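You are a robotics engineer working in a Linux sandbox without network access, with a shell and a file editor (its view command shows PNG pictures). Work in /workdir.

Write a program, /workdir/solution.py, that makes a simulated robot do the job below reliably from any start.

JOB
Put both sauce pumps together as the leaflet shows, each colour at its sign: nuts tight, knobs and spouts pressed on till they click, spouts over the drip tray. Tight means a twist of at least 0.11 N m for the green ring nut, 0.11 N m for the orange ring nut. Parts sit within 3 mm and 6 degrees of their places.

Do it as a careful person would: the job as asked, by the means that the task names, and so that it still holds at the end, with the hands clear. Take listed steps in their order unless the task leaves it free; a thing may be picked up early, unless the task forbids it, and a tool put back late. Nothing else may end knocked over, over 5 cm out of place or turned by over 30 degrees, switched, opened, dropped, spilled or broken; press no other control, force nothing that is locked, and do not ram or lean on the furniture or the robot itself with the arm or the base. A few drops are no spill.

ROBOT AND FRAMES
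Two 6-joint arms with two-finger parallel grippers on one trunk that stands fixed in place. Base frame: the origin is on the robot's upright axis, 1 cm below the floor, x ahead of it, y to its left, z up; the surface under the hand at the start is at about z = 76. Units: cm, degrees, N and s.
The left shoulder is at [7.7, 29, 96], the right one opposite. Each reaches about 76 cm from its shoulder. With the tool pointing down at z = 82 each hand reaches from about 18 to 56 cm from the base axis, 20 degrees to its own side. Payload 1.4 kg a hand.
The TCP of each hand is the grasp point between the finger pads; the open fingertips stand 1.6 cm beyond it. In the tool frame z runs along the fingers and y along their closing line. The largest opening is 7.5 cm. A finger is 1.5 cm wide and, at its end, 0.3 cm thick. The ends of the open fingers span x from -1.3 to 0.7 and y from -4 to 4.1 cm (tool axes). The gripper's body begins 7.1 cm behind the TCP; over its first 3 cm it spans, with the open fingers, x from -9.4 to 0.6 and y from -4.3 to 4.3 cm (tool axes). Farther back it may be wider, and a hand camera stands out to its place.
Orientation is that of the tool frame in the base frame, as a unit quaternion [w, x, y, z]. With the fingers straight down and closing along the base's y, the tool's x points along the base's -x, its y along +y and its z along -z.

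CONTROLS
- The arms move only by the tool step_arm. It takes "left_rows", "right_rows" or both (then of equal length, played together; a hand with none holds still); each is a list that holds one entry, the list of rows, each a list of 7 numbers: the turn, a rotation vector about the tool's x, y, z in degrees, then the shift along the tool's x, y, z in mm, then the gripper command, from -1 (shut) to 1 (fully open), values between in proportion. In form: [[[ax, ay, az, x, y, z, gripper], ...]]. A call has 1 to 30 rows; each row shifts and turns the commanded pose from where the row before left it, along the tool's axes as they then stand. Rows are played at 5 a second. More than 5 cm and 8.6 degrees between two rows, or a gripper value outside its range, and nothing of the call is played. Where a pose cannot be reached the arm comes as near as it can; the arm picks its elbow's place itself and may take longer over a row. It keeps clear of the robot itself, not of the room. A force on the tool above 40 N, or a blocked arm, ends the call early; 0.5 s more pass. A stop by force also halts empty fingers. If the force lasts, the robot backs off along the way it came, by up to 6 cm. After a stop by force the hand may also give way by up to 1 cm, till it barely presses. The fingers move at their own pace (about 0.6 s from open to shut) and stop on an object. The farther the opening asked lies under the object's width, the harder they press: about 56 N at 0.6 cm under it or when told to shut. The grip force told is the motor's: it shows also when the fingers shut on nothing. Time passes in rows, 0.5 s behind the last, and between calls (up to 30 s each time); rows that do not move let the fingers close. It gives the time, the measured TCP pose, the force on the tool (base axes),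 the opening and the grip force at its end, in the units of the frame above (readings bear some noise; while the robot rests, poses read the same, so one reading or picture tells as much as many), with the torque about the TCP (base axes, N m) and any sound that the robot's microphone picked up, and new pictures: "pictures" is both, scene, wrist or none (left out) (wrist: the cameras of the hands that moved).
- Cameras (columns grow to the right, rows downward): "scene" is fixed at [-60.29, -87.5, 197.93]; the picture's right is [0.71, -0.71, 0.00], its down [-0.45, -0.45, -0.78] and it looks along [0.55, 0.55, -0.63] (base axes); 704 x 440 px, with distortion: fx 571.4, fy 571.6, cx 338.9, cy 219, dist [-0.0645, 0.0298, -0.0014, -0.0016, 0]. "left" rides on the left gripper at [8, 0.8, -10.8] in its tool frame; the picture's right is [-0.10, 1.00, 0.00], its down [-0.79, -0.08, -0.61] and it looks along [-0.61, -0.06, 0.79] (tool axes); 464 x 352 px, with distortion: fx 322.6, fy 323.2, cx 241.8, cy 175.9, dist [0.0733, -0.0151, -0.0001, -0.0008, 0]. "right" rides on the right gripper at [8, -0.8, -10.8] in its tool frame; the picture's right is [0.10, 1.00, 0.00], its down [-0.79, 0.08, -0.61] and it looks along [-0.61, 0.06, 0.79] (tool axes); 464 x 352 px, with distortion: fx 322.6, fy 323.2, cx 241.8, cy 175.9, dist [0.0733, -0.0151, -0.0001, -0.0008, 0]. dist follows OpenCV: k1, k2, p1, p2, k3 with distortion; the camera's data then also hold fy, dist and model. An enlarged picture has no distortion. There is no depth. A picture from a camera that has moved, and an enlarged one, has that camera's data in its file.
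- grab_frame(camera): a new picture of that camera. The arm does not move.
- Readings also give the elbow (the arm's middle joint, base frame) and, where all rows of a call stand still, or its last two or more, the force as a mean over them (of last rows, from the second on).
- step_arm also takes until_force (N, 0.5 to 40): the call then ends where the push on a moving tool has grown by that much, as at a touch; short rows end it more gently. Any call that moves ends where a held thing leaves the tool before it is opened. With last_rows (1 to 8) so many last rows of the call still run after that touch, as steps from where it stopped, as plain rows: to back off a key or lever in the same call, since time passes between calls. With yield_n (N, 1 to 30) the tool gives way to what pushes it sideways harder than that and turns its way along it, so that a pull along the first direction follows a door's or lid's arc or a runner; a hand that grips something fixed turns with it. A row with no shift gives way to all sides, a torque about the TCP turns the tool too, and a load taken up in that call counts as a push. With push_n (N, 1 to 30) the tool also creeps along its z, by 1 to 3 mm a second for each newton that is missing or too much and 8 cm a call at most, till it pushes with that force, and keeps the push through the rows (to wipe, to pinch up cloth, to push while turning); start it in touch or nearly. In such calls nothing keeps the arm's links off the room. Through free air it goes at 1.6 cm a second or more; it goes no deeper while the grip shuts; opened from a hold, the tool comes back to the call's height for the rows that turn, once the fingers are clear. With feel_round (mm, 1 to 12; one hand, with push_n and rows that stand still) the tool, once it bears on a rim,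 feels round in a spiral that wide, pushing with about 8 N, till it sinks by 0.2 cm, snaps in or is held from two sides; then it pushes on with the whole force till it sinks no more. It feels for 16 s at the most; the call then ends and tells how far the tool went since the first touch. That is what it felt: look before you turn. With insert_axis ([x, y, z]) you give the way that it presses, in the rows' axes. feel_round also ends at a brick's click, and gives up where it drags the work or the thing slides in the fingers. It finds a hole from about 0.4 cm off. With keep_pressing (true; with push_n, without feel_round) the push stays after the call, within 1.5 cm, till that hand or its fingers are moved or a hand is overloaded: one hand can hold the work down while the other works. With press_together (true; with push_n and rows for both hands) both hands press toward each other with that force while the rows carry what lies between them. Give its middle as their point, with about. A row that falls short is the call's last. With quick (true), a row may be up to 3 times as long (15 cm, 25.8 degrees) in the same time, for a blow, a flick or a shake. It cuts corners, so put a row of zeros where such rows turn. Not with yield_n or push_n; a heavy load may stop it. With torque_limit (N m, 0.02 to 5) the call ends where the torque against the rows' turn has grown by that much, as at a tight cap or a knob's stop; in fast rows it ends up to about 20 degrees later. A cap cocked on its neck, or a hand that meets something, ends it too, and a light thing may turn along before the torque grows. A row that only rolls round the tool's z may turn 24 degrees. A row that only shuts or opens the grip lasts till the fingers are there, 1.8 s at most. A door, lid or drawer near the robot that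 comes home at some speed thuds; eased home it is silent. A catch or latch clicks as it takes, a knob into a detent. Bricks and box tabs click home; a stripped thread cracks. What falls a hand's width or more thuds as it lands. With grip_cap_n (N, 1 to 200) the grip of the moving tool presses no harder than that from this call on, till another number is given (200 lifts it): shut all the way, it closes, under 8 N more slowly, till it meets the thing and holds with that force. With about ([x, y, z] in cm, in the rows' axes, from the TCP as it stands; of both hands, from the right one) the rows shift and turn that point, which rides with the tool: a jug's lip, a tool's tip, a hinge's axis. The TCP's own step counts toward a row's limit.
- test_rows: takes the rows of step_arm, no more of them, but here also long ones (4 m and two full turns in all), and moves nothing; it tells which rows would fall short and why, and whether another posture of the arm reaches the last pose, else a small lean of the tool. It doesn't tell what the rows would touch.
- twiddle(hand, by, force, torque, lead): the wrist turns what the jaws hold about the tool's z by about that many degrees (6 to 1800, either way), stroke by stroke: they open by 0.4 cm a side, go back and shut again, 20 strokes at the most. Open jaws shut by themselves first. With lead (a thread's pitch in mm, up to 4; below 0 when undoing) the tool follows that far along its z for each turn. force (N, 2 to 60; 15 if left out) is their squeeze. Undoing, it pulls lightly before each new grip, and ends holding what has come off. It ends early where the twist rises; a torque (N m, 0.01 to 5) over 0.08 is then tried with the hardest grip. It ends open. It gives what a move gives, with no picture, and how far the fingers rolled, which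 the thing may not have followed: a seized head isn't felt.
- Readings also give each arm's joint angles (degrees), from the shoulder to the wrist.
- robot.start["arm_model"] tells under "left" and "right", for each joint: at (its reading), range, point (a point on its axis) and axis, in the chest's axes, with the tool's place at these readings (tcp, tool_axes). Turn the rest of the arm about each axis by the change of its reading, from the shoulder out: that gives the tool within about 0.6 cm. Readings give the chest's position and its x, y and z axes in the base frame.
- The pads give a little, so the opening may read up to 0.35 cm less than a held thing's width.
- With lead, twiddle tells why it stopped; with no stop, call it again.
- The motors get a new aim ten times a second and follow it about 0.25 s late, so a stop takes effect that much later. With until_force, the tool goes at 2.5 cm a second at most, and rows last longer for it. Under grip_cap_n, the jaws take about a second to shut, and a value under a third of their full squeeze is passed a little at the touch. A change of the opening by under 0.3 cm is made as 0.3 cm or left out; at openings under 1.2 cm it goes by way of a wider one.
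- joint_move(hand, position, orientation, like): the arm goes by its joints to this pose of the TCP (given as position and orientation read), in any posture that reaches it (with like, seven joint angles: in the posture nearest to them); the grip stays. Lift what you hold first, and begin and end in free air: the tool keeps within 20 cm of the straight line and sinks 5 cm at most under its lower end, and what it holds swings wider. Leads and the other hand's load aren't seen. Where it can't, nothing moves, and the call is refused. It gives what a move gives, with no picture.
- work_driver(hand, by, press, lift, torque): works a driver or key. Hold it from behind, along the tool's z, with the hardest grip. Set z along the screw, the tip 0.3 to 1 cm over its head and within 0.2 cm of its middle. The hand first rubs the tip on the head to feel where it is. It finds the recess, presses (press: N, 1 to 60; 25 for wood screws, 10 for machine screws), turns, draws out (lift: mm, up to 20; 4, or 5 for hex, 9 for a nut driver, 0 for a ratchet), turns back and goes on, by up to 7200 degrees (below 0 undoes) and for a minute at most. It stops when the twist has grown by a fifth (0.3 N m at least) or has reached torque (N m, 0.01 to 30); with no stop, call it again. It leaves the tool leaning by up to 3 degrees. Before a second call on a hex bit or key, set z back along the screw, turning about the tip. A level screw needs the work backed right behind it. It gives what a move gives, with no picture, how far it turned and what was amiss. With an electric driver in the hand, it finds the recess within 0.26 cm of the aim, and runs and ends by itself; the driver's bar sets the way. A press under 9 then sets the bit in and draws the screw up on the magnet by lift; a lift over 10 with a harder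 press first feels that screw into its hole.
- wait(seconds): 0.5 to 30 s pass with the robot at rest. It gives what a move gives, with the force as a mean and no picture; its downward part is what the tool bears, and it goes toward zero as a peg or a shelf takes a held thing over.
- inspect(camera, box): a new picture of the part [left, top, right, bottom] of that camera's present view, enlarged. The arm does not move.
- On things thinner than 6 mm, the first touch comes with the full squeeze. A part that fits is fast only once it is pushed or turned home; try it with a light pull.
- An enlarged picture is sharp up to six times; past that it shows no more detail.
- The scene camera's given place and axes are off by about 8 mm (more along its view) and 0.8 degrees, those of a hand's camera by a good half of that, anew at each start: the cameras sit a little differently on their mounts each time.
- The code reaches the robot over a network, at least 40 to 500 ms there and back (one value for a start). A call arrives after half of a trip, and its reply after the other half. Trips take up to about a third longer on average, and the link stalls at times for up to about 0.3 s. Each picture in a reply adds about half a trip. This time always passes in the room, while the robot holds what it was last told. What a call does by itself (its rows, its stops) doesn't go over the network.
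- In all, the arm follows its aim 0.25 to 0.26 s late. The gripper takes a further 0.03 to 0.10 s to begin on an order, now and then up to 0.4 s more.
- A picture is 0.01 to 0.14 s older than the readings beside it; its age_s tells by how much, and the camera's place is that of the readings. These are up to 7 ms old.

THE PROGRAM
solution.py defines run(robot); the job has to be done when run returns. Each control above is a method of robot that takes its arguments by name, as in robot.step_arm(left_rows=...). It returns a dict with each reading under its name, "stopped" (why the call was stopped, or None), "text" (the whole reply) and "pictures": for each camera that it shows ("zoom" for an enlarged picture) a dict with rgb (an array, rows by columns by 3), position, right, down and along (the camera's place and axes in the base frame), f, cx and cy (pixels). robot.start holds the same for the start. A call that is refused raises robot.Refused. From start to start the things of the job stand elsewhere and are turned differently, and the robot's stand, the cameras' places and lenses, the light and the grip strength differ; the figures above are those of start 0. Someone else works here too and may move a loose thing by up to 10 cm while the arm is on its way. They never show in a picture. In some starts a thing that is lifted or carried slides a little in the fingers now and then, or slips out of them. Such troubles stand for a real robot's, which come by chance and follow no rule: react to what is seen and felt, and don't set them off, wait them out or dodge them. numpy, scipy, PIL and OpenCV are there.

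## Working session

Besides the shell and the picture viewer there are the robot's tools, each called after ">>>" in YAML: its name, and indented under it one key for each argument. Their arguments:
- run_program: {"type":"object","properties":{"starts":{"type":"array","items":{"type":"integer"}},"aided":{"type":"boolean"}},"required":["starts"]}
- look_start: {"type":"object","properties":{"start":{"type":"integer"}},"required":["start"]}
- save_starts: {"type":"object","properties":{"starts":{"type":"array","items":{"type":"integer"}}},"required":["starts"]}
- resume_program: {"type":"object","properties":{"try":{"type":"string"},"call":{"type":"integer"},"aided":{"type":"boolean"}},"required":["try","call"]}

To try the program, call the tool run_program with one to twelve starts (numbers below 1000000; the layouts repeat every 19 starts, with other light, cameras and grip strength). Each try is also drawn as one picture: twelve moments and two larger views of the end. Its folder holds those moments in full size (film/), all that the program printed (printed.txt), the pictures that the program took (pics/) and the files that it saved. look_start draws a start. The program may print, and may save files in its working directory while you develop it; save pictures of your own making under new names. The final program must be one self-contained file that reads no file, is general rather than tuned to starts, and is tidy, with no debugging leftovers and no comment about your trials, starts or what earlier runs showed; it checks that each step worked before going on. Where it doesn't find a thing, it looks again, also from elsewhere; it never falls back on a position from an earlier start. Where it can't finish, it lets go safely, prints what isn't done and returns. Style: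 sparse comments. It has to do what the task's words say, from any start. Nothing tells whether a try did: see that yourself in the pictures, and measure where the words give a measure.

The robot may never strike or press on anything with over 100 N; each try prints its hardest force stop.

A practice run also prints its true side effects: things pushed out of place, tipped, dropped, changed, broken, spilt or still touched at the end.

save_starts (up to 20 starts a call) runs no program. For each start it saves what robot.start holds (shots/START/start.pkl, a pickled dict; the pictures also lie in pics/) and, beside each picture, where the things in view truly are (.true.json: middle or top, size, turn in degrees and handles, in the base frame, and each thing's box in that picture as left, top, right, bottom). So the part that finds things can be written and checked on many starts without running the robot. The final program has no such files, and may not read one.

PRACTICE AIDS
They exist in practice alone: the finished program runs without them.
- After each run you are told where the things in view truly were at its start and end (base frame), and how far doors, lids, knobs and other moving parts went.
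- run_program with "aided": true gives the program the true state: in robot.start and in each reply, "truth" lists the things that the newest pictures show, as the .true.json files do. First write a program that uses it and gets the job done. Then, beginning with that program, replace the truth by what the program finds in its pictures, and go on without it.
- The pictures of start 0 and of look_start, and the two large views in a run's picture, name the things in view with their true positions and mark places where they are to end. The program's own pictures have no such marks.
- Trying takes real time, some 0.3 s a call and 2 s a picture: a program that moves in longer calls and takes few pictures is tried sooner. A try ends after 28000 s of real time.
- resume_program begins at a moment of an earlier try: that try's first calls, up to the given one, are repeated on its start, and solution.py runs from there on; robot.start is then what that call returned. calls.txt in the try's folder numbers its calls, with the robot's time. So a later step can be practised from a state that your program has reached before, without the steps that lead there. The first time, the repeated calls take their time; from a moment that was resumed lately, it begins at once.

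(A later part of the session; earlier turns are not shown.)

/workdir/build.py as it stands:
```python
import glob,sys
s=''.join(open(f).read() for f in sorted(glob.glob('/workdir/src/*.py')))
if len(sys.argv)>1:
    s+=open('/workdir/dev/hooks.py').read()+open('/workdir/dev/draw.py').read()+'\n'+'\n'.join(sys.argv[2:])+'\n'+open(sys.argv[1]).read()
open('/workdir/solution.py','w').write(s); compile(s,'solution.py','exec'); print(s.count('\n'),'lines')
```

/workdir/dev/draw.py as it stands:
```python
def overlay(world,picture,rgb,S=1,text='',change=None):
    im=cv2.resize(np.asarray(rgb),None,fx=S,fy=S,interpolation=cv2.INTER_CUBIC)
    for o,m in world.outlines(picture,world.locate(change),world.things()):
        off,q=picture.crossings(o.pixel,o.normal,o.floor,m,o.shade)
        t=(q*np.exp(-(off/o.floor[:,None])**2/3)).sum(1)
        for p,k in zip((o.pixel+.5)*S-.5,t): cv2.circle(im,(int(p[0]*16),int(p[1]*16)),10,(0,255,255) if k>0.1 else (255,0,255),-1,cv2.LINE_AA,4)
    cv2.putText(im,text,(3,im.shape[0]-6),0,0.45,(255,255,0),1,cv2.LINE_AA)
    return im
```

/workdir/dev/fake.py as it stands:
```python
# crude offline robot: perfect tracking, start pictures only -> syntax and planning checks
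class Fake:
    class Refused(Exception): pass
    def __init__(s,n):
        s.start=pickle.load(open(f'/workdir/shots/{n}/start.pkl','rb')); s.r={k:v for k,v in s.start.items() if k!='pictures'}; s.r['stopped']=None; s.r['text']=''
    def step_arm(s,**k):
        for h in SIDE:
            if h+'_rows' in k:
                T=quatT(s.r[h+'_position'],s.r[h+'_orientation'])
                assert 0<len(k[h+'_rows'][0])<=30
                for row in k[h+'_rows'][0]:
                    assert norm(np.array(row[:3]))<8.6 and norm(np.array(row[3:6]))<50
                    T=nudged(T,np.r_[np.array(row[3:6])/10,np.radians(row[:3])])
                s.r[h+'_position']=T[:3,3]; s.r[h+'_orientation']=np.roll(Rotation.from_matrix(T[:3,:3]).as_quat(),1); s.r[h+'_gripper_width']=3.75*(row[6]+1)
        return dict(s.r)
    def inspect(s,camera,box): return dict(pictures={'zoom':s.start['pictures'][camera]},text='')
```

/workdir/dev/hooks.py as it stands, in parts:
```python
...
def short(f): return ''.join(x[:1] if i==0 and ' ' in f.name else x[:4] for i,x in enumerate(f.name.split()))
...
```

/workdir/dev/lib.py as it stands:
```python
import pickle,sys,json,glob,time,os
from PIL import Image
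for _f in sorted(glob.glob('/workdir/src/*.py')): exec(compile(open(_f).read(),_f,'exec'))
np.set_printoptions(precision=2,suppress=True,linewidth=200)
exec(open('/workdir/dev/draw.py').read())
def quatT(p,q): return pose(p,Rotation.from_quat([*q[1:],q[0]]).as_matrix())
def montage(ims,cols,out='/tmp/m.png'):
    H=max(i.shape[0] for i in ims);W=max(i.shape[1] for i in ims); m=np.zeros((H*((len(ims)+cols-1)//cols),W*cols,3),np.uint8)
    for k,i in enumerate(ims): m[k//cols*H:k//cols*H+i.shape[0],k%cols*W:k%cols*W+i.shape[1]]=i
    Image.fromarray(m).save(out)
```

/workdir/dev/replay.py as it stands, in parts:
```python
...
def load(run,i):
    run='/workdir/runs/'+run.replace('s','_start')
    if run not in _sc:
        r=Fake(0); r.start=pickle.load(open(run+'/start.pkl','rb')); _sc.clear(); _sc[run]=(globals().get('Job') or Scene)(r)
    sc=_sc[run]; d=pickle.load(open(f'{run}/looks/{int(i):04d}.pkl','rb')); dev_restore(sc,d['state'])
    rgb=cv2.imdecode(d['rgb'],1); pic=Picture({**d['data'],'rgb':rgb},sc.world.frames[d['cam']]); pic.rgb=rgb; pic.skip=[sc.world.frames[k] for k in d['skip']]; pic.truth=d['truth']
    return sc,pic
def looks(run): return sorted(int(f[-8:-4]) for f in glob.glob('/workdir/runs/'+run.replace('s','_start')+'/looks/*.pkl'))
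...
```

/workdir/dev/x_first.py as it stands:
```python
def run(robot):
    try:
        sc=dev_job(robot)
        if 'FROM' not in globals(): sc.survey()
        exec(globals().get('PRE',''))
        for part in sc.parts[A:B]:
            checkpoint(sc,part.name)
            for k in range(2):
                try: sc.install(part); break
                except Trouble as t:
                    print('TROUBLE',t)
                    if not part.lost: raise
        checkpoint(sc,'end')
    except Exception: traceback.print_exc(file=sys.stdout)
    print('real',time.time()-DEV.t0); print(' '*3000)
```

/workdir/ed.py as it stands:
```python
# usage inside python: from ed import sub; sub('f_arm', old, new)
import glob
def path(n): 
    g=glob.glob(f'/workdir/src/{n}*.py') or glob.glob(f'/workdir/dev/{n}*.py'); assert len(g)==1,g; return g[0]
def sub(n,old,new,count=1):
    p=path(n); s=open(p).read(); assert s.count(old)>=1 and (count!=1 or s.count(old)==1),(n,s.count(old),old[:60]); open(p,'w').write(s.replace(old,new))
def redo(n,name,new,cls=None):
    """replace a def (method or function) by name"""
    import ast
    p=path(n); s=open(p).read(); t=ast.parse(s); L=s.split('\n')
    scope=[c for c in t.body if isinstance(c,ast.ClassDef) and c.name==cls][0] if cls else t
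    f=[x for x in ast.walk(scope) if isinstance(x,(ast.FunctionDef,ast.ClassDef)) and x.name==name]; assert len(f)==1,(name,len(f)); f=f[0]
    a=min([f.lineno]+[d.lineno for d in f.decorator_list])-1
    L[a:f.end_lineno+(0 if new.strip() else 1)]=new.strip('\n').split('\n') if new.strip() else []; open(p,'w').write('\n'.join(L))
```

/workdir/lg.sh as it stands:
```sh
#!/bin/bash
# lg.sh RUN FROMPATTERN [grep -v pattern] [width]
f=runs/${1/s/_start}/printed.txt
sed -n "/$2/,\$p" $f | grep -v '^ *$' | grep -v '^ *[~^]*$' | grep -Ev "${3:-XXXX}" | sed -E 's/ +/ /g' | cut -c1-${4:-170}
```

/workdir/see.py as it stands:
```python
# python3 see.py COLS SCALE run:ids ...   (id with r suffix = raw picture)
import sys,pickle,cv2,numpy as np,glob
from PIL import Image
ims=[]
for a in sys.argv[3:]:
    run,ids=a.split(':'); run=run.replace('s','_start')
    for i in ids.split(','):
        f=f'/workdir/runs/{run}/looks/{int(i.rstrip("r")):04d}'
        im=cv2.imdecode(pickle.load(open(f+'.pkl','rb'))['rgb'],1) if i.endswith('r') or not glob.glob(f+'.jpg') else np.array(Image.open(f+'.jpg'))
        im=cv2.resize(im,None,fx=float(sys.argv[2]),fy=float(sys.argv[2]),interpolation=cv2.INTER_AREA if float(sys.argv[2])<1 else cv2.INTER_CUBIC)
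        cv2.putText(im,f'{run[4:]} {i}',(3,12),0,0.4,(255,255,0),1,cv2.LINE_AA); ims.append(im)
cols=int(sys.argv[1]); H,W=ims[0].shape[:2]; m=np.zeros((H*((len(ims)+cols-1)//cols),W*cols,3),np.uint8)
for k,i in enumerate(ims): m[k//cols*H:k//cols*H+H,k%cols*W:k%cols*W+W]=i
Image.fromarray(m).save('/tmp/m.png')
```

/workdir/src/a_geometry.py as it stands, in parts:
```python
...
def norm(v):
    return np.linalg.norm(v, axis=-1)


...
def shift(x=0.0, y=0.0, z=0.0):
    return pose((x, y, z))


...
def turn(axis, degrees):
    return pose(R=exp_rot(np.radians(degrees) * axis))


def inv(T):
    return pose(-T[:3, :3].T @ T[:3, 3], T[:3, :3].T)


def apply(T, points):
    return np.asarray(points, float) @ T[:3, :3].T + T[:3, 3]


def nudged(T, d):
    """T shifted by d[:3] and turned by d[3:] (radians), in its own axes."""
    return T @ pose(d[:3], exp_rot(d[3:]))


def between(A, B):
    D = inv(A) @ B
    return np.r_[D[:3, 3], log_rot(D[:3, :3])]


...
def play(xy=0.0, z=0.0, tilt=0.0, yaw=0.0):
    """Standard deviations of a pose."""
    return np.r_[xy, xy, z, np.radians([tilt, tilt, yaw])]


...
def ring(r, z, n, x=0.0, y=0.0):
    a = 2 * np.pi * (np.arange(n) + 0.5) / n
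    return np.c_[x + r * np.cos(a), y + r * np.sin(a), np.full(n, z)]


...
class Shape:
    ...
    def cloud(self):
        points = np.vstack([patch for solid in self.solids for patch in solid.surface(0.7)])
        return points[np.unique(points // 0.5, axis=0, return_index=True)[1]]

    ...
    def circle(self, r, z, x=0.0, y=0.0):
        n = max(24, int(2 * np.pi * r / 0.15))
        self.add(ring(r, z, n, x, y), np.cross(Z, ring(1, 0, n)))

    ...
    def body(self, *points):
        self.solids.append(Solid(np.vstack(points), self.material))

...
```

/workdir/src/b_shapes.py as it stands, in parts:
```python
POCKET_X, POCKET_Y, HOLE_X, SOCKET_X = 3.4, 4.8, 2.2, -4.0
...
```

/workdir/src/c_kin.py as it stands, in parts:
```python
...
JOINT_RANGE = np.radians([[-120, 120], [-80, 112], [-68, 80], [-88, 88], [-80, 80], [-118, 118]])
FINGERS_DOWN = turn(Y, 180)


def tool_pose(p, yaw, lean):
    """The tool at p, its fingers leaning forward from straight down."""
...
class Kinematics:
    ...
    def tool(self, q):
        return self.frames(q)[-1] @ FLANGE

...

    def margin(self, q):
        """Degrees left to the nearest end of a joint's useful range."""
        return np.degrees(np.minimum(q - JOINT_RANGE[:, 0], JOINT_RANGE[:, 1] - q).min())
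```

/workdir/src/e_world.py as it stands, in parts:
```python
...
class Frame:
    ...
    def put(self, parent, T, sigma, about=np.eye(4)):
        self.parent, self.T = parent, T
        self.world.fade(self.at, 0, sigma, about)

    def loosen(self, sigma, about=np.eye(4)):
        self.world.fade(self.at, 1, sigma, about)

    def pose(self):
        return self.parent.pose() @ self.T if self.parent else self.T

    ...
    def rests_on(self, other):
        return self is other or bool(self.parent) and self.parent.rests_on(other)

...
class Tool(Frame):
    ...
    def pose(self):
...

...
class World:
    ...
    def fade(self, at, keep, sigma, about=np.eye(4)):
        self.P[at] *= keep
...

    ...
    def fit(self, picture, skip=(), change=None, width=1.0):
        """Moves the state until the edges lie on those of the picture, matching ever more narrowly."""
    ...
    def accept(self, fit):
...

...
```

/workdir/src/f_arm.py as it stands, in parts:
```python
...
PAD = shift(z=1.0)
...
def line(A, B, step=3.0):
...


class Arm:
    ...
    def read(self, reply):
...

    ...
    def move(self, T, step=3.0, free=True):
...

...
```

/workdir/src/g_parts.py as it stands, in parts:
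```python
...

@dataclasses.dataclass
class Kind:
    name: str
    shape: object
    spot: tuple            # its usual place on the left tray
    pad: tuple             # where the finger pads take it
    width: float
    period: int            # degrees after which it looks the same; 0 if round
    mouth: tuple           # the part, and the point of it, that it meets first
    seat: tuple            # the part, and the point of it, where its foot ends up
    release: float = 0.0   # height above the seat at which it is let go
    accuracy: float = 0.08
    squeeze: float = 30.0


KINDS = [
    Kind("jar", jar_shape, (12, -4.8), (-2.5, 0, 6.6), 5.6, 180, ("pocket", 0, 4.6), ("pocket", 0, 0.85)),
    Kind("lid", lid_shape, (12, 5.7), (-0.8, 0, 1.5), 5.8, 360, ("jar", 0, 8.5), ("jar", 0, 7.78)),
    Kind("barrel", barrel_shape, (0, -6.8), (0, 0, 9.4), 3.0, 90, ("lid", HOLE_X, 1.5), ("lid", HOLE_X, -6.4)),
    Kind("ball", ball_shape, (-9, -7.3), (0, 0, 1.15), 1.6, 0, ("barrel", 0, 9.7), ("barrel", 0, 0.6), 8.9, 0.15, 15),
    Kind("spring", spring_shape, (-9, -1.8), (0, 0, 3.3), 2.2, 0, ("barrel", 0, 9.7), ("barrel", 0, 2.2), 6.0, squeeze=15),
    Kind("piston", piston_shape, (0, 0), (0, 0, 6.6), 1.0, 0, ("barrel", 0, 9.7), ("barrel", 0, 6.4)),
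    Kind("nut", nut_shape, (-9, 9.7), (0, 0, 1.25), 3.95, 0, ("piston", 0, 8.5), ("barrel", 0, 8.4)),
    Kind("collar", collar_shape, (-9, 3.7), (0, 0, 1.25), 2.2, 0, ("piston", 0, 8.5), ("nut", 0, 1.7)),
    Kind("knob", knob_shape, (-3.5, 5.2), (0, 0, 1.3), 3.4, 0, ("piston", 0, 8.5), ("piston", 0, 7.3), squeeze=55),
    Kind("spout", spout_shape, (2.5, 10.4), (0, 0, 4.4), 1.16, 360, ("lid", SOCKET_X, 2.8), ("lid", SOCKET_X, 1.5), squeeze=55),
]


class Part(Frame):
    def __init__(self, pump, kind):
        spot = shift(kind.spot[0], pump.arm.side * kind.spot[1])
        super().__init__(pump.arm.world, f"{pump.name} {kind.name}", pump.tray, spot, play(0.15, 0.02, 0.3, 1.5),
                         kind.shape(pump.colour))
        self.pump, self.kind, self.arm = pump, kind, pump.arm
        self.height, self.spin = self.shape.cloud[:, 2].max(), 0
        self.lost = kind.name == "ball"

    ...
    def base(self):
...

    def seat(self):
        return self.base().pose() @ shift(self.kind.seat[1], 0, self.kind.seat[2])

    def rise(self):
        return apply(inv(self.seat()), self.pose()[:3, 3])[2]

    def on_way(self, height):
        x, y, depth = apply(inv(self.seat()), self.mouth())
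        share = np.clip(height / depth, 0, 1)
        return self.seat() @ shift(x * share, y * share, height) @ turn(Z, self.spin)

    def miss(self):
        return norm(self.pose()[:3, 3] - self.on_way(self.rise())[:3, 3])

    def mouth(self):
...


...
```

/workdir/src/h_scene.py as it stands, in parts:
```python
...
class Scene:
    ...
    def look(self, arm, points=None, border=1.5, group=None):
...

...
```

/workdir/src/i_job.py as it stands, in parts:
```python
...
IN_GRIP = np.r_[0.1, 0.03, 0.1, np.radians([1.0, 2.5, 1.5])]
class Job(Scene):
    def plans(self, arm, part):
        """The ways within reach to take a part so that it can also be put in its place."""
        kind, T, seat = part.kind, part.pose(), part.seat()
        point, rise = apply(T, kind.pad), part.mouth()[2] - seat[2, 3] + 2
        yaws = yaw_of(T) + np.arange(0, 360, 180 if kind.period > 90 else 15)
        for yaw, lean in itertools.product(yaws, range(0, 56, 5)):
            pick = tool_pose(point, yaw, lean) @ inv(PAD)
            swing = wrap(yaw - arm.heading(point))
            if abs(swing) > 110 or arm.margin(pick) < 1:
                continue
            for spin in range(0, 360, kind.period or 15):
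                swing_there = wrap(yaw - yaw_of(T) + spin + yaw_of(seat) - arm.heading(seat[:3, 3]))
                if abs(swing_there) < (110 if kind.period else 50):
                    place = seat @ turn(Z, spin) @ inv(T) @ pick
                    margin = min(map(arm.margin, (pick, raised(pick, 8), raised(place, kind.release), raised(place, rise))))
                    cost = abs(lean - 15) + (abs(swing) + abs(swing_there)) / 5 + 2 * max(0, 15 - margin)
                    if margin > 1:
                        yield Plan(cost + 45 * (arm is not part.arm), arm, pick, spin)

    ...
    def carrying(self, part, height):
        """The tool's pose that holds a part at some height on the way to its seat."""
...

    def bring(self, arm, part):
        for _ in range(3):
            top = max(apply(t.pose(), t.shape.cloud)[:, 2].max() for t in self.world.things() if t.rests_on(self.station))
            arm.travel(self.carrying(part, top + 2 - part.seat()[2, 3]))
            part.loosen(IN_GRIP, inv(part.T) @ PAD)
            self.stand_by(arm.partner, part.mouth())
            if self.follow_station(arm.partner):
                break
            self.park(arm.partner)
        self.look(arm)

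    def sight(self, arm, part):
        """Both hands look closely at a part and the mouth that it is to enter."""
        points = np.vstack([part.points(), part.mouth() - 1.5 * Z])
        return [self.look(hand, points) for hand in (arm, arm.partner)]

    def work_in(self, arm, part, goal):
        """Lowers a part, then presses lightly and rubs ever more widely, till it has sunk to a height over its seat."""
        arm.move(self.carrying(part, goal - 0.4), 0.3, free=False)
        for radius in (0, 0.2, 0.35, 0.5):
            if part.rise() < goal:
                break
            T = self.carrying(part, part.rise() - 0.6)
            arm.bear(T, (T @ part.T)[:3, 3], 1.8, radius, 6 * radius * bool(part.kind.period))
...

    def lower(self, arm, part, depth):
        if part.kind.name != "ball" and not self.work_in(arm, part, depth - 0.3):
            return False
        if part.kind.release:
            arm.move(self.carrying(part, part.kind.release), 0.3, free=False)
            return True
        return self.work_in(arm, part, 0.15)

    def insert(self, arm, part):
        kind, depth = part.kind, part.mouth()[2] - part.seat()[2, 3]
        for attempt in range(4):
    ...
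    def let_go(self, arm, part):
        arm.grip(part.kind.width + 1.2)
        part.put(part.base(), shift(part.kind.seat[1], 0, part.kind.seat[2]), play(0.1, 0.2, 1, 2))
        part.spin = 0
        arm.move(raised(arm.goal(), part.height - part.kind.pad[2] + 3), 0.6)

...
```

View /tmp/m.png

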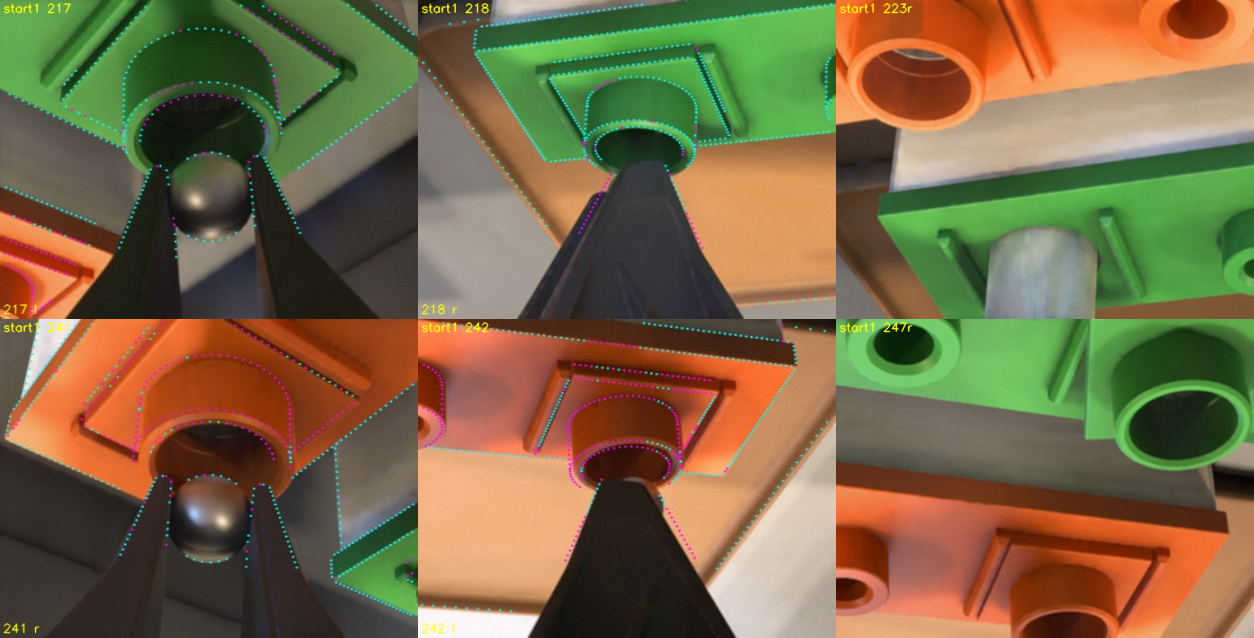

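```bash
cd /workdir && cat > /tmp/b.py <<'E'
exec(open('/workdir/dev/replay.py').read())
from scipy.optimize import minimize
out=pickle.load(open('/workdir/runs/018_start0/body.pkl','rb'))
M=np.diag([1,-1,1,1.])
Ts=np.array([T if h=='left' else M@T@M for h,T,t in out]); bad=np.array(['no clear' in t for h,T,t in out])
def clear(x):
    c=[]
    for k in range(2):
        p=Ts[:,:3,:3]@x[4*k:4*k+3]+Ts[:,:3,3]
        d=np.c_[p[:,0]-x[8],abs(p[:,1])-x[9],p[:,2]-x[10]]
        c.append(norm(np.maximum(d,0))+np.minimum(d.max(1),0)-x[4*k+3])
        d=np.c_[np.hypot(p[:,0]-7.7,p[:,1]-29)-x[11],p[:,2]-x[12],x[13]-p[:,2]]
        c.append(norm(np.maximum(d,0))+np.minimum(d.max(1),0)-x[4*k+3])
    return np.array(c)
best=None; rng=np.random.default_rng(0)
for it in range(12):
    x0=np.array([8,0,-11,4,-2,0,-4,5,10,20,100,6,96,85.])+rng.normal(0,2,14)
    r=minimize(lambda x:np.logaddexp(0,np.where(bad,1,-1)*clear(x).min(0)*3).sum()+1e-2*((x-x0)**2).sum(),x0,method='L-BFGS-B')
    if best is None or r.fun<best.fun: best=r
c=clear(best.x); print(best.fun,best.x.round(1),((c.min(0)<0)!=bad).sum(),np.bincount(c.argmin(0)[bad]))
for i in np.flatnonzero((c.min(0)<0)!=bad): print(bad[i],c[:,i].round(1),Ts[i][:3,3],apply(Ts[i],(8,0,-11)))
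im=np.full((700,1400,3),255,np.uint8)
for j,z in enumerate((77,84,92,104)):
    for T,b in zip(Ts,bad):
        if T[2,3]==z:
            p=apply(T,(8,0,-11)); cv2.circle(im,(int(j*350+p[0]*10),int(600-p[1]*10)),3,(0,0,255) if b else (0,160,0),-1)
    for g in range(0,31,10): cv2.line(im,(j*350+g*10,0),(j*350+g*10,700),(200,200,200))
for g in range(-10,61,10): cv2.line(im,(0,600-g*10),(1400,600-g*10),(200,200,200) if g else (0,0,0))
cv2.imwrite('/tmp/m.png',cv2.resize(im,None,fx=0.7,fy=0.7,interpolation=cv2.INTER_AREA))
E
python3 /tmp/b.py | head -20
```

```text
187.62840172211912 [  7.6   1.1 -15.   -3.6  -3.   -1.6  -3.4   0.8  20.6  25.7  93.6  17.1  94.2  81.2] 60 [47 23 95 49]
False [12.   7.5 -1.5 -0.2] [21.99 16.52 84.  ] [27.09 27.3  90.54]
True [17.7 15.9  7.1  0.6] [18.7  33.85 92.  ] [ 10.65  30.61 102.47]
True [21.3  2.  17.   5.8] [25.72 43.59 77.  ] [14.6  42.39 84.74]
True [20.3  0.9 20.9  8. ] [24.81 47.37 77.  ] [14.57 41.98 84.16]
True [9.1 7.8 8.5 1.5] [16.32 35.96 92.  ] [ 5.16 28.83 95.11]
True [24.9 15.1  5.1  0.8] [17.26 34.1  92.  ] [ 12.83  42.59 101.66]
False [ 3.4 -0.8  8.7  7.5] [30.22 18.7  77.  ] [18.62 23.75 82.01]
True [ 9.6  0.1 17.6  1.7] [19.25 41.42 77.  ] [21.75 32.22 86.7 ]
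True [14.   0.  21.4  5.4] [19.91 48.37 77.  ] [13.29 37.3  81.32]
False [11.3  1.1  1.7 -1.4] [23.66 24.81 84.  ] [12.57 31.42 88.29]
False [ 6.7 -0.1 14.1 10.2] [35.21 27.02 77.  ] [22.37 27.65 81.43]
False [14.7  4.7  1.6 -0.6] [24.65 21.7  77.  ] [23.56 34.25 82.13]
False [ 5.6  5.1 -1.3  7.9] [18.95  8.29 84.  ] [ 8.08 10.81 91.78]
True [16.3  9.5 18.7  2. ] [19.46 41.39 84.  ] [22.22 36.21 96.27]
False [ 4.7 -1.9 13.3  2.8] [23.9  37.82 77.  ] [20.05 27.37 84.8 ]
True [17.  16.4  2.1  0.4] [16.   28.66 92.  ] [  8.39  26.17 102.99]
True [10.2  9.   2.   1.5] [17.71 18.04 92.  ] [ 7.79 26.37 96.15]
True [18.8  0.3 10.9  3.2] [27.14 36.76 77.  ] [15.66 39.58 83.73]
False [22.  17.4 10.2 -0.1] [16.2  37.46 92.  ] [ 10.09  36.05 104.07]
```

View /tmp/m.png

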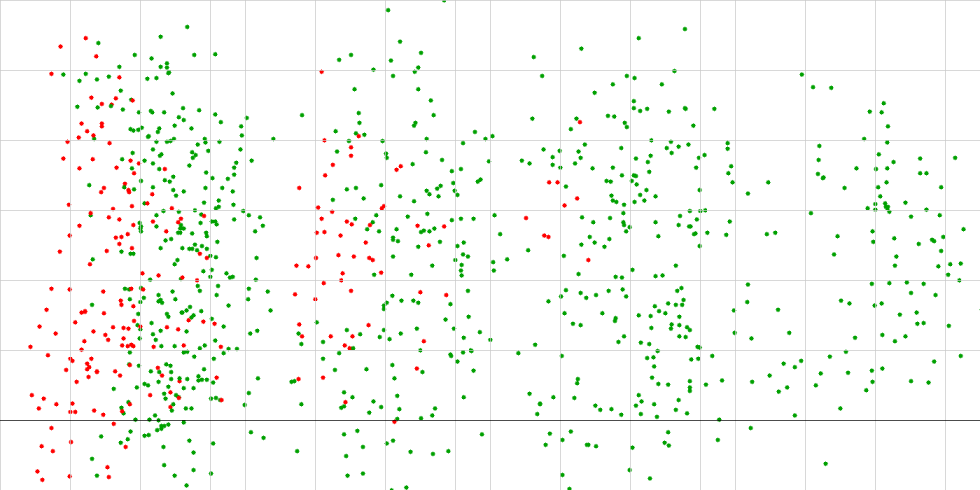

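```bash
cd /workdir && cat > /tmp/b.py <<'E'
exec(open('/workdir/dev/replay.py').read())
from scipy.optimize import minimize
out=pickle.load(open('/workdir/runs/018_start0/body.pkl','rb'))
M=np.diag([1,-1,1,1.])
Ts=np.array([T if h=='left' else M@T@M for h,T,t in out]); bad=np.array(['no clear' in t for h,T,t in out])
pts0=np.array([[8.5,0,-11.5,3],[0,3.5,0,1.5],[-7,3.5,-6.5,3],[0,3.5,-6.5,3]])
def clear(x):
    c=[]
    for k in range(4):
      for s in (1,-1):
        p=Ts[:,:3,:3]@(x[4*k:4*k+3]*[1,s,1])+Ts[:,:3,3]; b=x[16:]
        d=np.c_[p[:,0]-b[0],abs(p[:,1])-b[1],p[:,2]-b[2],b[6]-p[:,2]]
        c.append(norm(np.maximum(d,0))+np.minimum(d.max(1),0)-x[4*k+3])
        d=np.c_[np.hypot(p[:,0]-7.7,p[:,1]-29)-b[3],p[:,2]-b[4],b[5]-p[:,2]]
        c.append(norm(np.maximum(d,0))+np.minimum(d.max(1),0)-x[4*k+3])
    return np.array(c)
res=[]; rng=np.random.default_rng(0)
for it in range(8):
    x0=np.r_[pts0.ravel(),np.array([15,45,82,6,96,80.,60])+rng.normal(0,3,7)]
    r=minimize(lambda x:np.logaddexp(0,np.where(bad,1,-1)*clear(x).min(0)*3).sum()+(np.r_[[0.3]*16,[0.001]*7]*(x-x0)**2).sum(),x0,method='L-BFGS-B'); res.append(r)
res.sort(key=lambda r:r.fun)
for best in res[:3]:
    c=clear(best.x); print(round(best.fun),best.x.round(1),((c.min(0)<0)!=bad).sum(),np.bincount(c.argmin(0)[bad]))
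c=clear(res[0].x)
for i in np.flatnonzero((c.min(0)<0)!=bad)[:12]: print(bad[i],c[:,i].min().round(1),Ts[i][:3,3],apply(Ts[i],(8,0,-11)))
E
python3 /tmp/b.py | head -20
```

```text
36 [  7.8   0.4 -12.4   2.4  -0.2   3.7  -0.5   2.2  -7.5   4.   -6.5   3.4  -0.9   3.9  -5.3   3.7  15.7  42.3  85.6   3.  102.8  73.   59.3] 12 [45  4 15  7 10  0 35  0  4  0 21  0 14  1 57  1]
36 [  7.8  -0.4 -12.4   2.4   0.1   3.9  -0.4   2.   -7.4   4.   -6.5   3.4  -1.2   3.7  -5.2   4.   15.7  42.3  85.5   3.  102.7  81.1  63.9] 14 [44  6 18  4 10  0 34  0  4  0 21  0 14  1 57  1]
36 [  7.8  -0.2 -12.2   2.4  -0.3   3.7  -1.4   2.2  -7.4   3.8  -6.3   3.3  -0.8   4.1  -5.8   3.3  15.9  42.3  85.3   3.1 102.5  85.9  65.4] 15 [41  8 18  3 12  0 37  0  4  0 21  0 13  1 55  1]
True 0.2 [17.26 34.1  92.  ] [ 12.83  42.59 101.66]
False -0.2 [30.22 18.7  77.  ] [18.62 23.75 82.01]
False -0.6 [23.66 24.81 84.  ] [12.57 31.42 88.29]
False -0.4 [30.13  3.47 77.  ] [18.55  9.62 80.63]
True 0.4 [28.15 22.69 77.  ] [19.14 14.19 82.61]
True 0.7 [20.85 20.63 84.  ] [13.61 26.33 94.  ]
True 0.0 [30.21 -7.55 77.  ] [ 18.74 -11.89  82.89]
True 0.4 [23.04 24.51 84.  ] [10.11 23.16 88.01]
False -0.3 [16.46 39.75 92.  ] [13.2  28.99 99.66]
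True 0.1 [16.6  27.82 92.  ] [ 14.03  22.88 104.41]
True 0.5 [24.2  26.57 77.  ] [19.06 16.28 84.26]
True 0.1 [29.93 18.04 77.  ] [19.03 10.51 80.1 ]
```

View /workdir/runs/017_start1/film/11_842s.png

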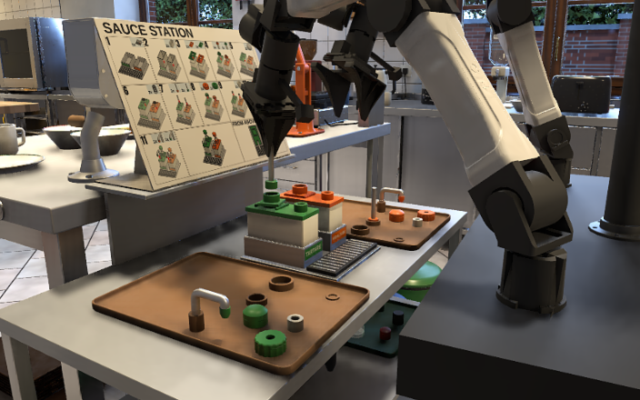

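```bash
cd /workdir && ./lg.sh 017s1 '== orange barrel' 'sees|travel' 150 | awk '/== green ball/{exit} {print}' | sed -E 's/(l|r)fing:[0-9]+ //g' | cut -c1-125 | tail -14; python3 see.py 3 0.9 017s1:196,197,209
```

```text
 look 188 r x1.4 gtray:76 gjar:56 glid:83 gbarr:71 ojar:56 olid:77 obarr:75
 look 189 l x2.8 otray:79 ojar:61 olid:60 obarr:72 ospou:51
 sight[189] orange barrel off [ 0.01 -0. 8.31] yaw 0.2 tilt 0.2 pad [0.02 0.01 0.88]
 move[190] right err [-0.03 0.01 0.01] F [4. 2.9 1. ] M [-0.07 0.01 -0.04]
 work_in[190] True rise 7.21 goal 7.60 miss 0.04
 move[191] right err [-0.01 0.11 0.99] F [-0.6 -1.1 0.4] M [-0.06 0.05 0. ]
 bear[192] (1.8, 0, 0) d [-0. 0.11 0.54] F [ 1.3 0.4 -0.7] M [-0.03 -0.02 0. ]
 bear[193] (1.8, 0.2, 1.2000000000000002) d [-0.26 -0.22 -0.09] F [-1.6 -1.5 -0.2] M [ 0.02 -0.02 0.03]
 work_in[193] True rise -0.01 goal 0.15 miss 0.34
 grip[194] right (4.2,) width 4.21 F [ 0. -0.7 -0.7] grip 0.0
 move[195] right err [0.28 0.2 0.26] F [-0.3 -0.7 -0.8] M [ 0.02 -0.04 -0.03]
 look 196 r x2.0 stat:51 gjar:66 glid:79 gbarr:76 ojar:43 olid:75 obarr:49
 look 197 l x3.5 glid:62 gbarr:61 otray:78 ojar:34 olid:40 obarr:39
 sight[197] orange barrel off [-0.03 -0.02 0.07] yaw 0.3 tilt 0.3
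```

View /tmp/m.png

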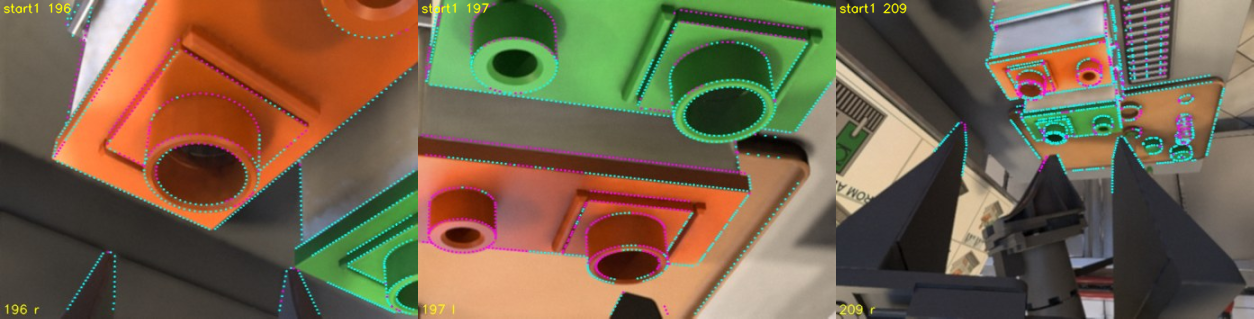

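```bash
cd /workdir && cat > /tmp/e.py <<'E'
from ed import *
sub('c_kin','FINGERS_DOWN = turn(Y, 180)\n','''FINGERS_DOWN = turn(Y, 180)
HAND_BALLS = np.array([[x, side * y, z, radius] for side in (1, -1) for x, y, z, radius in (
    (7.8, 0.4, -12.4, 2.4), (0, 3.7, -0.5, 2.2), (-7.5, 4, -6.5, 3.4), (-0.9, 3.9, -5.3, 3.7))])
''')
redo('c_kin','margin','''
    def margin(self, q):
        """Degrees left to the nearest end of a joint's useful range, or to the robot's own stand."""
        x, y, z = (apply(self.tool(q), HAND_BALLS[:, :3]) - self.shoulder).T
        stand, post = np.c_[x - 8, z + 10.4], np.c_[np.hypot(x, y) - 3, z - 6.8]
        gap = (norm(np.maximum([stand, post], 0)) - HAND_BALLS[:, 3]).min()
        return min(6 * (gap - 1), np.degrees(np.minimum(q - JOINT_RANGE[:, 0], JOINT_RANGE[:, 1] - q).min()))
''')
redo('g_parts','Kind','''
@dataclasses.dataclass
class Kind:
    name: str
    shape: object
    spot: tuple            # its usual place on the left tray
    pad: tuple             # where the finger pads take it
    width: float
    period: int            # degrees after which it looks the same; 0 if round
    mouth: tuple           # the part, and the point of it, that it meets first
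    seat: tuple            # the part, and the point of it, where its foot ends up
    loose: tuple = (0.03, 0.03, 0.3, 1.5)    # its play in the seat
    recess: float = 0.0    # how far above its foot it meets the mouth
    release: float = 0.0   # height above the seat at which it is let go
    accuracy: float = 0.08
    squeeze: float = 30.0
''')
s=open(path('g_parts')).read(); a=s.index('KINDS = ['); b=s.index('class Part')
open(path('g_parts'),'w').write(s[:a]+'''KINDS = [
    Kind("jar", jar_shape, (12, -4.8), (-2.5, 0, 6.6), 5.6, 180, ("pocket", 0, 4.6), ("pocket", 0, 0.85),
         loose=(0.13, 0.03, 0.2, 1)),
    Kind("lid", lid_shape, (12, 5.7), (-0.8, 0, 1.5), 5.8, 360, ("jar", 0, 8.5), ("jar", 0, 7.78),
         loose=(0.12, 0.03, 0.2, 1)),
    Kind("barrel", barrel_shape, (0, -6.8), (0, 0, 9.4), 3.0, 90, ("lid", HOLE_X, 1.5), ("lid", HOLE_X, -6.35)),
    Kind("ball", ball_shape, (-9, -7.3), (0, 0, 1.15), 1.6, 0, ("barrel", 0, 9.7), ("barrel", 0, 0.6),
         release=9.3, accuracy=0.15, squeeze=15),
    Kind("spring", spring_shape, (-9, -1.8), (0, 0, 3.3), 2.2, 0, ("barrel", 0, 9.7), ("barrel", 0, 2.3),
         release=5.9, squeeze=15),
    Kind("piston", piston_shape, (0, 0), (0, 0, 6.6), 1.0, 0, ("barrel", 0, 9.7), ("barrel", 0, 6.35),
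         loose=(0.05, 0.1, 5, 1), release=0.2),
    Kind("nut", nut_shape, (-9, 9.7), (0, 0, 1.25), 3.95, 0, ("piston", 0, 8.5), ("barrel", 0, 8.4), recess=1.3),
    Kind("collar", collar_shape, (-9, 3.7), (0, 0, 1.25), 2.2, 0, ("piston", 0, 8.5), ("nut", 0, 1.7)),
    Kind("knob", knob_shape, (-3.5, 5.2), (0, 0, 1.3), 3.4, 0, ("piston", 0, 8.5), ("piston", 0, 7.3), squeeze=55),
    Kind("spout", spout_shape, (2.5, 10.4), (0, 0, 4.4), 1.16, 360, ("lid", SOCKET_X, 2.8), ("lid", SOCKET_X, 1.5), squeeze=55),
]


'''+s[b:])
redo('g_parts','on_way','''
    def on_way(self, height):
        """Straight over the mouth till it has entered, then toward the seat."""
        x, y, depth = apply(inv(self.seat()), self.mouth())
        share = np.clip(height / max(depth - self.kind.recess - 0.6, 0.3), 0, 1)
        return self.seat() @ shift(x * share, y * share, height) @ turn(Z, self.spin)
''')
sub('g_parts','''    def seat(self):
        return self.base().pose() @ shift(self.kind.seat[1], 0, self.kind.seat[2])
''','''    def seat(self):
        return self.base().pose() @ self.home

    def rattle(self):
        self.T = nudged(self.home, 0.6 * between(self.home, self.T))
        self.world.fade(self.at, 0.6, 0.8 * play(*self.kind.loose))
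''')
sub('g_parts','''        self.height, self.spin = self.shape.cloud[:, 2].max(), 0
''','''        self.height, self.spin, self.home = self.shape.cloud[:, 2].max(), 0, shift(kind.seat[1], 0, kind.seat[2])
''')
sub('i_job','range(0, 56, 5)','range(-10, 56, 5)')
redo('i_job','sight','''
    def sight(self, arm, part):
        """Both hands look closely at a part and the mouth that it is to enter."""
        points = np.vstack([part.points(), part.mouth() + ring(1.5, -1.5, 4)])
        return [self.look(hand, points[points[:, 2] > part.mouth()[2] - 6]) for hand in (arm, arm.partner)]

    def jostled(self, pump):
        self.station.loosen(play(0.08, 0, 0, 0.4))
        for part in self.parts:
            if part.pump is pump and part.rests_on(self.station):
                part.rattle()
''')
redo('i_job','lower','''
    def lower(self, arm, part, depth):
        kind = part.kind
        if kind.release < depth and not self.work_in(arm, part, depth - kind.recess - 0.3):
            return False
        if kind.release > 1:
            arm.move(self.carrying(part, kind.release), 0.3, free=False)
            return True
        return self.work_in(arm, part, kind.release + 0.15)
''')
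sub('i_job','''            part.loosen(IN_GRIP, inv(part.T) @ PAD)
            self.sight(arm, part)
''','''            part.loosen(IN_GRIP, inv(part.T) @ PAD)
            self.jostled(part.pump)
            self.sight(arm, part)
''')
sub('i_job','''        part.put(part.base(), shift(part.kind.seat[1], 0, part.kind.seat[2]), play(0.1, 0.2, 1, 2))
''','''        self.jostled(part.pump)
        part.put(part.base(), part.home, play(*part.kind.loose) + play(z=0.15))
''')
E
python3 /tmp/e.py 2>&1 || PYTHONPATH=/workdir python3 /tmp/e.py; python3 build.py dev/x_first.py 'A,B=0,12'
```

```text
1567 lines
```

>>> run_program:
  starts: [0,5]
  aided: true

```text
start 0: the program ran to its end; ended at 941 s after 398 calls; force stops 0; side effects: none; picture: runs/019_start0/film.png
truly, at the start (base frame, cm): sauce station middle [35.5, 2.5, 78.3], turned -94.0 degrees; sauce jar middle [46.8, 19.9, 80.7], turned -92.0 degrees; green jar lid middle [47.1, 30.4, 77.9], turned -92.0 degrees; green pump barrel middle [34.7, 18.3, 81.3], turned -92.0 degrees; valve ball middle [27.9, 15.5, 77.3], turned 8.0 degrees; pump spring middle [25.9, 23.6, 78.5], turned -92.0 degrees; green piston middle [35.0, 25.1, 80.7], turned -92.0 degrees; portion collar middle [26.1, 29.1, 77.3], turned -92.0 degrees; sauce jar middle [45.6, -15.4, 80.7], turned -92.0 degrees; orange jar lid middle [45.2, -25.9, 77.9], turned -92.0 degrees; orange pump barrel middle [33.6, -13.0, 81.3], turned -92.0 degrees; valve ball middle [27.2, -11.5, 77.3], turned 23.0 degrees; orange piston middle [33.4, -19.8, 80.7], turned -92.0 degrees; portion collar middle [24.3, -23.2, 77.3], turned -92.0 degrees; green ring nut middle [26.3, 35.1, 77.3], turned -92.0 degrees; green pump knob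 middle [31.6, 30.5, 77.7], turned -92.0 degrees
truly, at the end (base frame, cm): sauce station middle [35.5, 2.5, 78.3], turned -94.0 degrees; sauce jar middle [39.3, 7.1, 81.0], turned -94.0 degrees; green jar lid middle [39.3, 7.1, 86.0], turned -94.0 degrees; green pump barrel middle [41.6, 7.0, 83.1], turned -94.0 degrees; valve ball middle [41.6, 6.9, 79.6], turned 21.0 degrees; green piston middle [41.6, 7.0, 88.8], turned -110.0 degrees; portion collar middle [26.1, 29.2, 77.3], turned -92.0 degrees; sauce jar middle [38.6, -2.5, 81.0], turned -94.0 degrees; orange jar lid middle [38.7, -2.6, 86.0], turned -94.0 degrees; orange pump barrel middle [40.8, -2.7, 83.1], turned -94.0 degrees; pump spring middle [36.8, -11.6, 78.5], turned -38.0 degrees; orange piston middle [40.8, -2.4, 84.9], turned -70.0 degrees; portion collar middle [24.3, -23.2, 77.3], turned -92.0 degrees; green ring nut middle [26.3, 35.2, 77.3], turned -92.0 degrees; green pump knob middle [31.6, 30.5, 77.7], turned -92.0 degrees; green spout middle [35.2, 35.5, 79.7], turned -92.0 degrees

start 5: the program ran to its end; ended at 571 s after 235 calls; force stops 0; side effects: pumps barrel andalouse is still touched; picture: runs/019_start5/film.png
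truly, at the start (base frame, cm): sauce station middle [55.3, -2.0, 76.6], turned -95.0 degrees; sauce jar middle [65.3, 14.9, 79.0], turned -96.0 degrees; green jar lid middle [66.5, 25.3, 76.2], turned -96.0 degrees; green pump barrel middle [47.1, 13.3, 79.6], turned 31.0 degrees; valve ball middle [59.9, 10.3, 75.6], turned 86.0 degrees; pump spring middle [44.8, 20.1, 76.8], turned -96.0 degrees; green piston middle [53.9, 21.0, 79.0], turned -96.0 degrees; portion collar middle [45.4, 25.6, 75.6], turned -96.0 degrees; sauce jar middle [63.1, -20.5, 79.0], turned -95.0 degrees; orange jar lid middle [62.1, -30.9, 76.2], turned -95.0 degrees; orange pump barrel middle [51.3, -17.4, 79.6], turned -95.0 degrees; valve ball middle [42.4, -16.0, 75.6], turned -95.0 degrees; pump spring middle [41.9, -21.5, 76.8], turned -95.0 degrees; orange piston middle [50.7, -24.1, 79.0], turned -95.0 degrees; portion collar middle [41.4, -27.0, 75.6], turned -95.0 degrees; green ring nut middle [46.0, 31.6, 75.6], turned -96.0 degrees
truly, at the end (base frame, cm): sauce station middle [55.3, -2.0, 76.6], turned -95.0 degrees; sauce jar middle [59.1, 2.6, 79.3], turned -95.0 degrees; green jar lid middle [59.2, 2.6, 84.3], turned -95.0 degrees; green pump barrel middle [61.5, 2.4, 81.4], turned -5.0 degrees; pump spring middle [44.8, 20.1, 76.8], turned -96.0 degrees; green piston middle [53.9, 21.0, 79.0], turned -96.0 degrees; portion collar middle [45.4, 25.6, 75.6], turned -96.0 degrees; sauce jar middle [58.1, -7.1, 79.3], turned -96.0 degrees; orange jar lid middle [58.1, -7.1, 84.3], turned -96.0 degrees; orange pump barrel middle [50.8, -17.3, 82.2], turned -96.0 degrees; pump spring middle [41.9, -21.5, 76.8], turned -95.0 degrees; orange piston middle [50.7, -24.1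, 79.0], turned -95.0 degrees; green ring nut middle [46.0, 31.6, 75.6], turned -96.0 degrees; green pump knob middle [51.0, 26.5, 76.0], turned -96.0 degrees; green spout middle [54.9, 31.3, 77.9], turned -96.0 degrees; brown parts tray middle [54.0, -25.6, 75.7], turned -95.0 degrees
```

```bash
cd /workdir && sed -i 's/sed -E .s\/ +\/ \/g./sed -E "s\/ +\/ \/g; s\/(l|r)fing:[0-9]+ \/\/g"/' lg.sh && ./lg.sh 019s0 '== orange spring' 'look' 130 | awk '/== green piston/{exit} {print}'; ./lg.sh 019s5 '== orange barrel' 'look|File|\^' 130 | head -14
```

```text
== orange spring @call 311 t=741 real=749
 plan[311] orange spring right cost 7 lean 10 yaw 44 spin 0
 travel[312] left to [ 26. 35.46 103. ] err [-0.1 -0.25 -0.04] q [ 13. -14. 14. 75. -4. 16.]
 travel[313] right to [ 23.69 -17.74 84.8 ] err [0.23 0.23 0.29] q [35. -4. 48. 34. -0. -5.]
 sees[314] orange spring True [ 23.75 -17.67 76.51] yaw -0.9 tilt 0.5
 settle[315] err [-0.12 -0.13 -0.06] F [-0.7 -0.9 1. ]
 sees[316] orange spring True [ 23.71 -17.68 76.5 ] yaw -0.9 tilt 0.4
 move[317] right err [-0.08 -0.08 0.08] F [-0.1 0.3 1.4] M [-0.04 0.04 0.02]
 grip[318] right (0, 15) width 2.12 F [0.1 0.1 0.4] grip 15.7
 move[319] right err [ 0.01 -0.09 -0.19] F [ 0. -0.1 -0.5] M [ 0.03 -0.02 0.01]
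 move[321] right err [0.02 0.1 0.07] F [1. 1.5 0.8] M [0.01 0.05 0.01]
 travel[321] right to [39.7 -2.55 94.22] err [0.02 0.1 0.07] q [ 40. 38. -29. 69. -2. 1.]
 travel[322] left to [33.43 20.36 97.12] err [-0.1 0.07 -0.01] q [-10. -8. 26. 50. -30. 58.]
 settle[325] err [-0.05 0.02 -0.01] F [ 0.4 -0.9 0.2]
 sight[327] orange spring off [-0.05 -0.11 7.81] yaw -0.1 tilt 1.6 pad [-0.11 -0.01 1.19]
 settle[328] err [-0.05 -0.04 -0.09] F [ 0.1 -0.2 0.5]
 sight[330] orange spring off [-0.07 -0.04 7.77] yaw 0.2 tilt 0.5 pad [-0.13 0. 1.21]
 move[331] right err [0.11 0.1 0.45] F [1.3 0.8 4. ] M [-0.02 0.04 0.02]
 bear[332] (1.8, 0, 0) d [0.12 0.12 0.53] F [0.8 0.7 6.9] M [-0.02 -0.06 0. ]
 work_in[332] True rise 7.08 goal 7.10 miss 0.17
 move[333] right err [0.12 0.11 1.19] F [ 0.4 -0.4 9.6] M [-0.05 0.03 -0.01]
 [334] step_arm: None ['heard: thud']
 grip[334] right (3.4000000000000004,) width 3.44 F [-0.1 0. 1. ] grip 0.1
 move[335] right err [-0.04 -0.12 -0.02] F [-2.1 -0.9 -1.4] M [-0.02 -0.03 -0.04]
 sight[337] orange spring off [0. 0. 0.] yaw -0.0 tilt 0.0
== orange barrel @call 226 t=545 real=531
 plan[226] orange barrel right cost 22 lean 35 yaw 23 spin 0
 travel[227] left to [ 38.85 32.6 103. ] err [-0.34 0.09 -0.33] q [ 6. 11. -9. 75. -1. 1.]
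 travel[228] right to [ 50.04 -18.38 88.71] err [-0.13 -0.36 -0.78] q [ 15. 23. 15. 16. 4. -12.]
 sees[229] orange barrel True [ 50.49 -18.18 74.87] yaw -6.8 tilt 0.2
 settle[231] err [ 0.02 -0.06 0. ] F [-0.8 -0.7 0. ]
 sees[232] orange barrel True [ 50.49 -18.18 74.86] yaw -6.8 tilt 0.2
 move[233] right err [0.07 0.09 0.26] F [ 0.4 -0.3 1.1] M [-0.04 0.03 0.02]
 grip[234] right (0, 30.0) width 2.92 F [-1. -0.2 1.9] grip 31.8
 move[235] right err [-0.38 0.08 -0.82] F [-0.2 -0.4 -1.6] M [ 0.02 -0.03 -0.01]
TROUBLE no clear way for the right hand
Traceback (most recent call last):
```

```bash
cd /workdir && python3 see.py 3 0.9 019s0:316r,329r,330r,316,329,330
```

```text
(no output)
```

View /tmp/m.png

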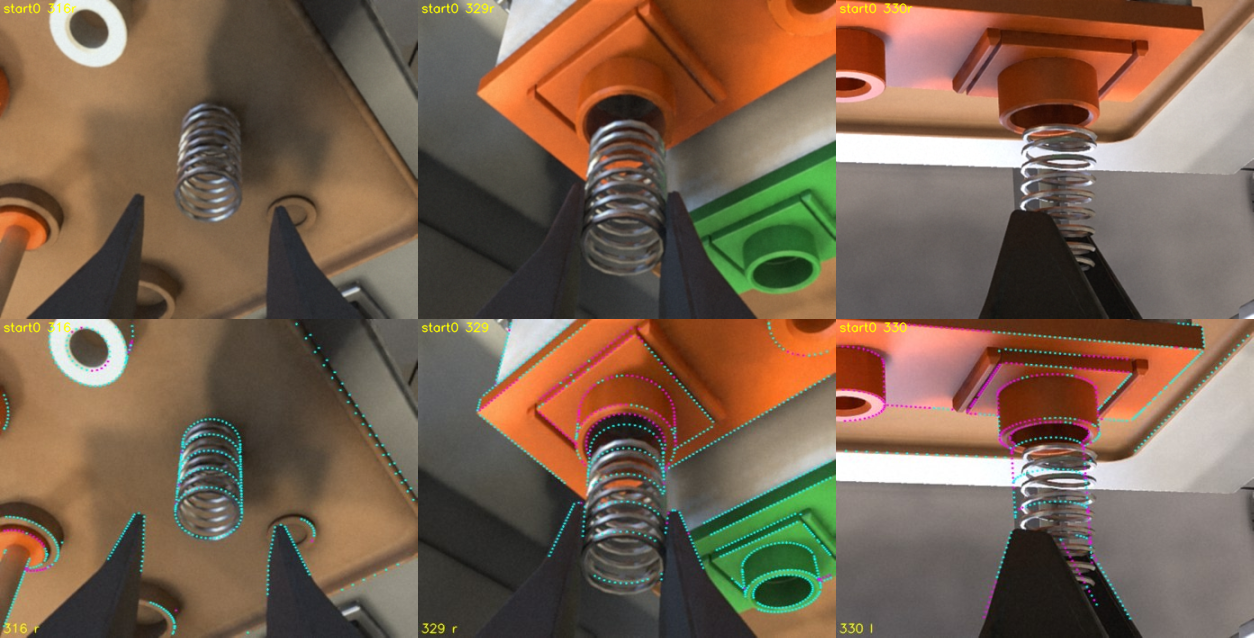

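```bash
cd /workdir && cat > dev/sights.py <<'E'
exec(open('/workdir/dev/replay.py').read())
NAMES=dict(jar='sauce jar',lid='jar lid',barrel='pump barrel',ball='valve ball',spring='pump spring',piston='piston',nut='ring nut',collar='portion collar',knob='pump knob',spout='spout')
MID=dict(jar=4.25,lid=1.4,barrel=4.85,ball=0.8,spring=2.0,piston=4.25,nut=0.85,collar=0.8,knob=1.2,spout=3.1)
def mid(p): return apply(p.pose(),(-2.55*(p.kind.name=='spout'),0,MID[p.kind.name]))
def true_of(truth,p):
    c=[np.array(t['centre']) for t in truth or [] if t['name'].endswith(NAMES[p.kind.name])]
    c=[x for x in c if norm(x-mid(p))<4]
    return min(c,key=lambda x:norm(x-mid(p))) if c else None
def held(sc): return [p for p in sc.parts if isinstance(p.parent,Tool)]
def pairs(run):
    L=looks(run)
    for i in L:
        if i+1 in L:
            sc,pic=load(run,i); h=held(sc)
            if h and pic.camera.parent is h[0].parent and pic.f>340 and h[0].kind.name!='jar': yield i
def err(sc,p,truth):
    b=p.pump.parts[p.kind.mouth[0]]; tp,tb=true_of(truth,p),true_of(truth,b)
    return None if tp is None or tb is None else (mid(p)-mid(b))-(tp-tb)
if __name__=='__main__':
  for run in sys.argv[1:]:
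    for i in pairs(run):
        sc,pic=load(run,i+1); p=held(sc)[0]; f=sc.world.fit(pic,pic.skip); sc.world.accept(f)
        b=p.pump.parts[p.kind.mouth[0]]
        print(run,i,short(p),err(sc,p,pic.truth),'%.0f %.0f'%(100*f.support.get(p,0),100*f.support.get(b,0)))
E
python3 dev/sights.py 019s0 019s5 | column -c 200
```

```text
bash: column: command not found
Exception ignored on flushing sys.stdout:
BrokenPipeError: [Errno 32] Broken pipe
```

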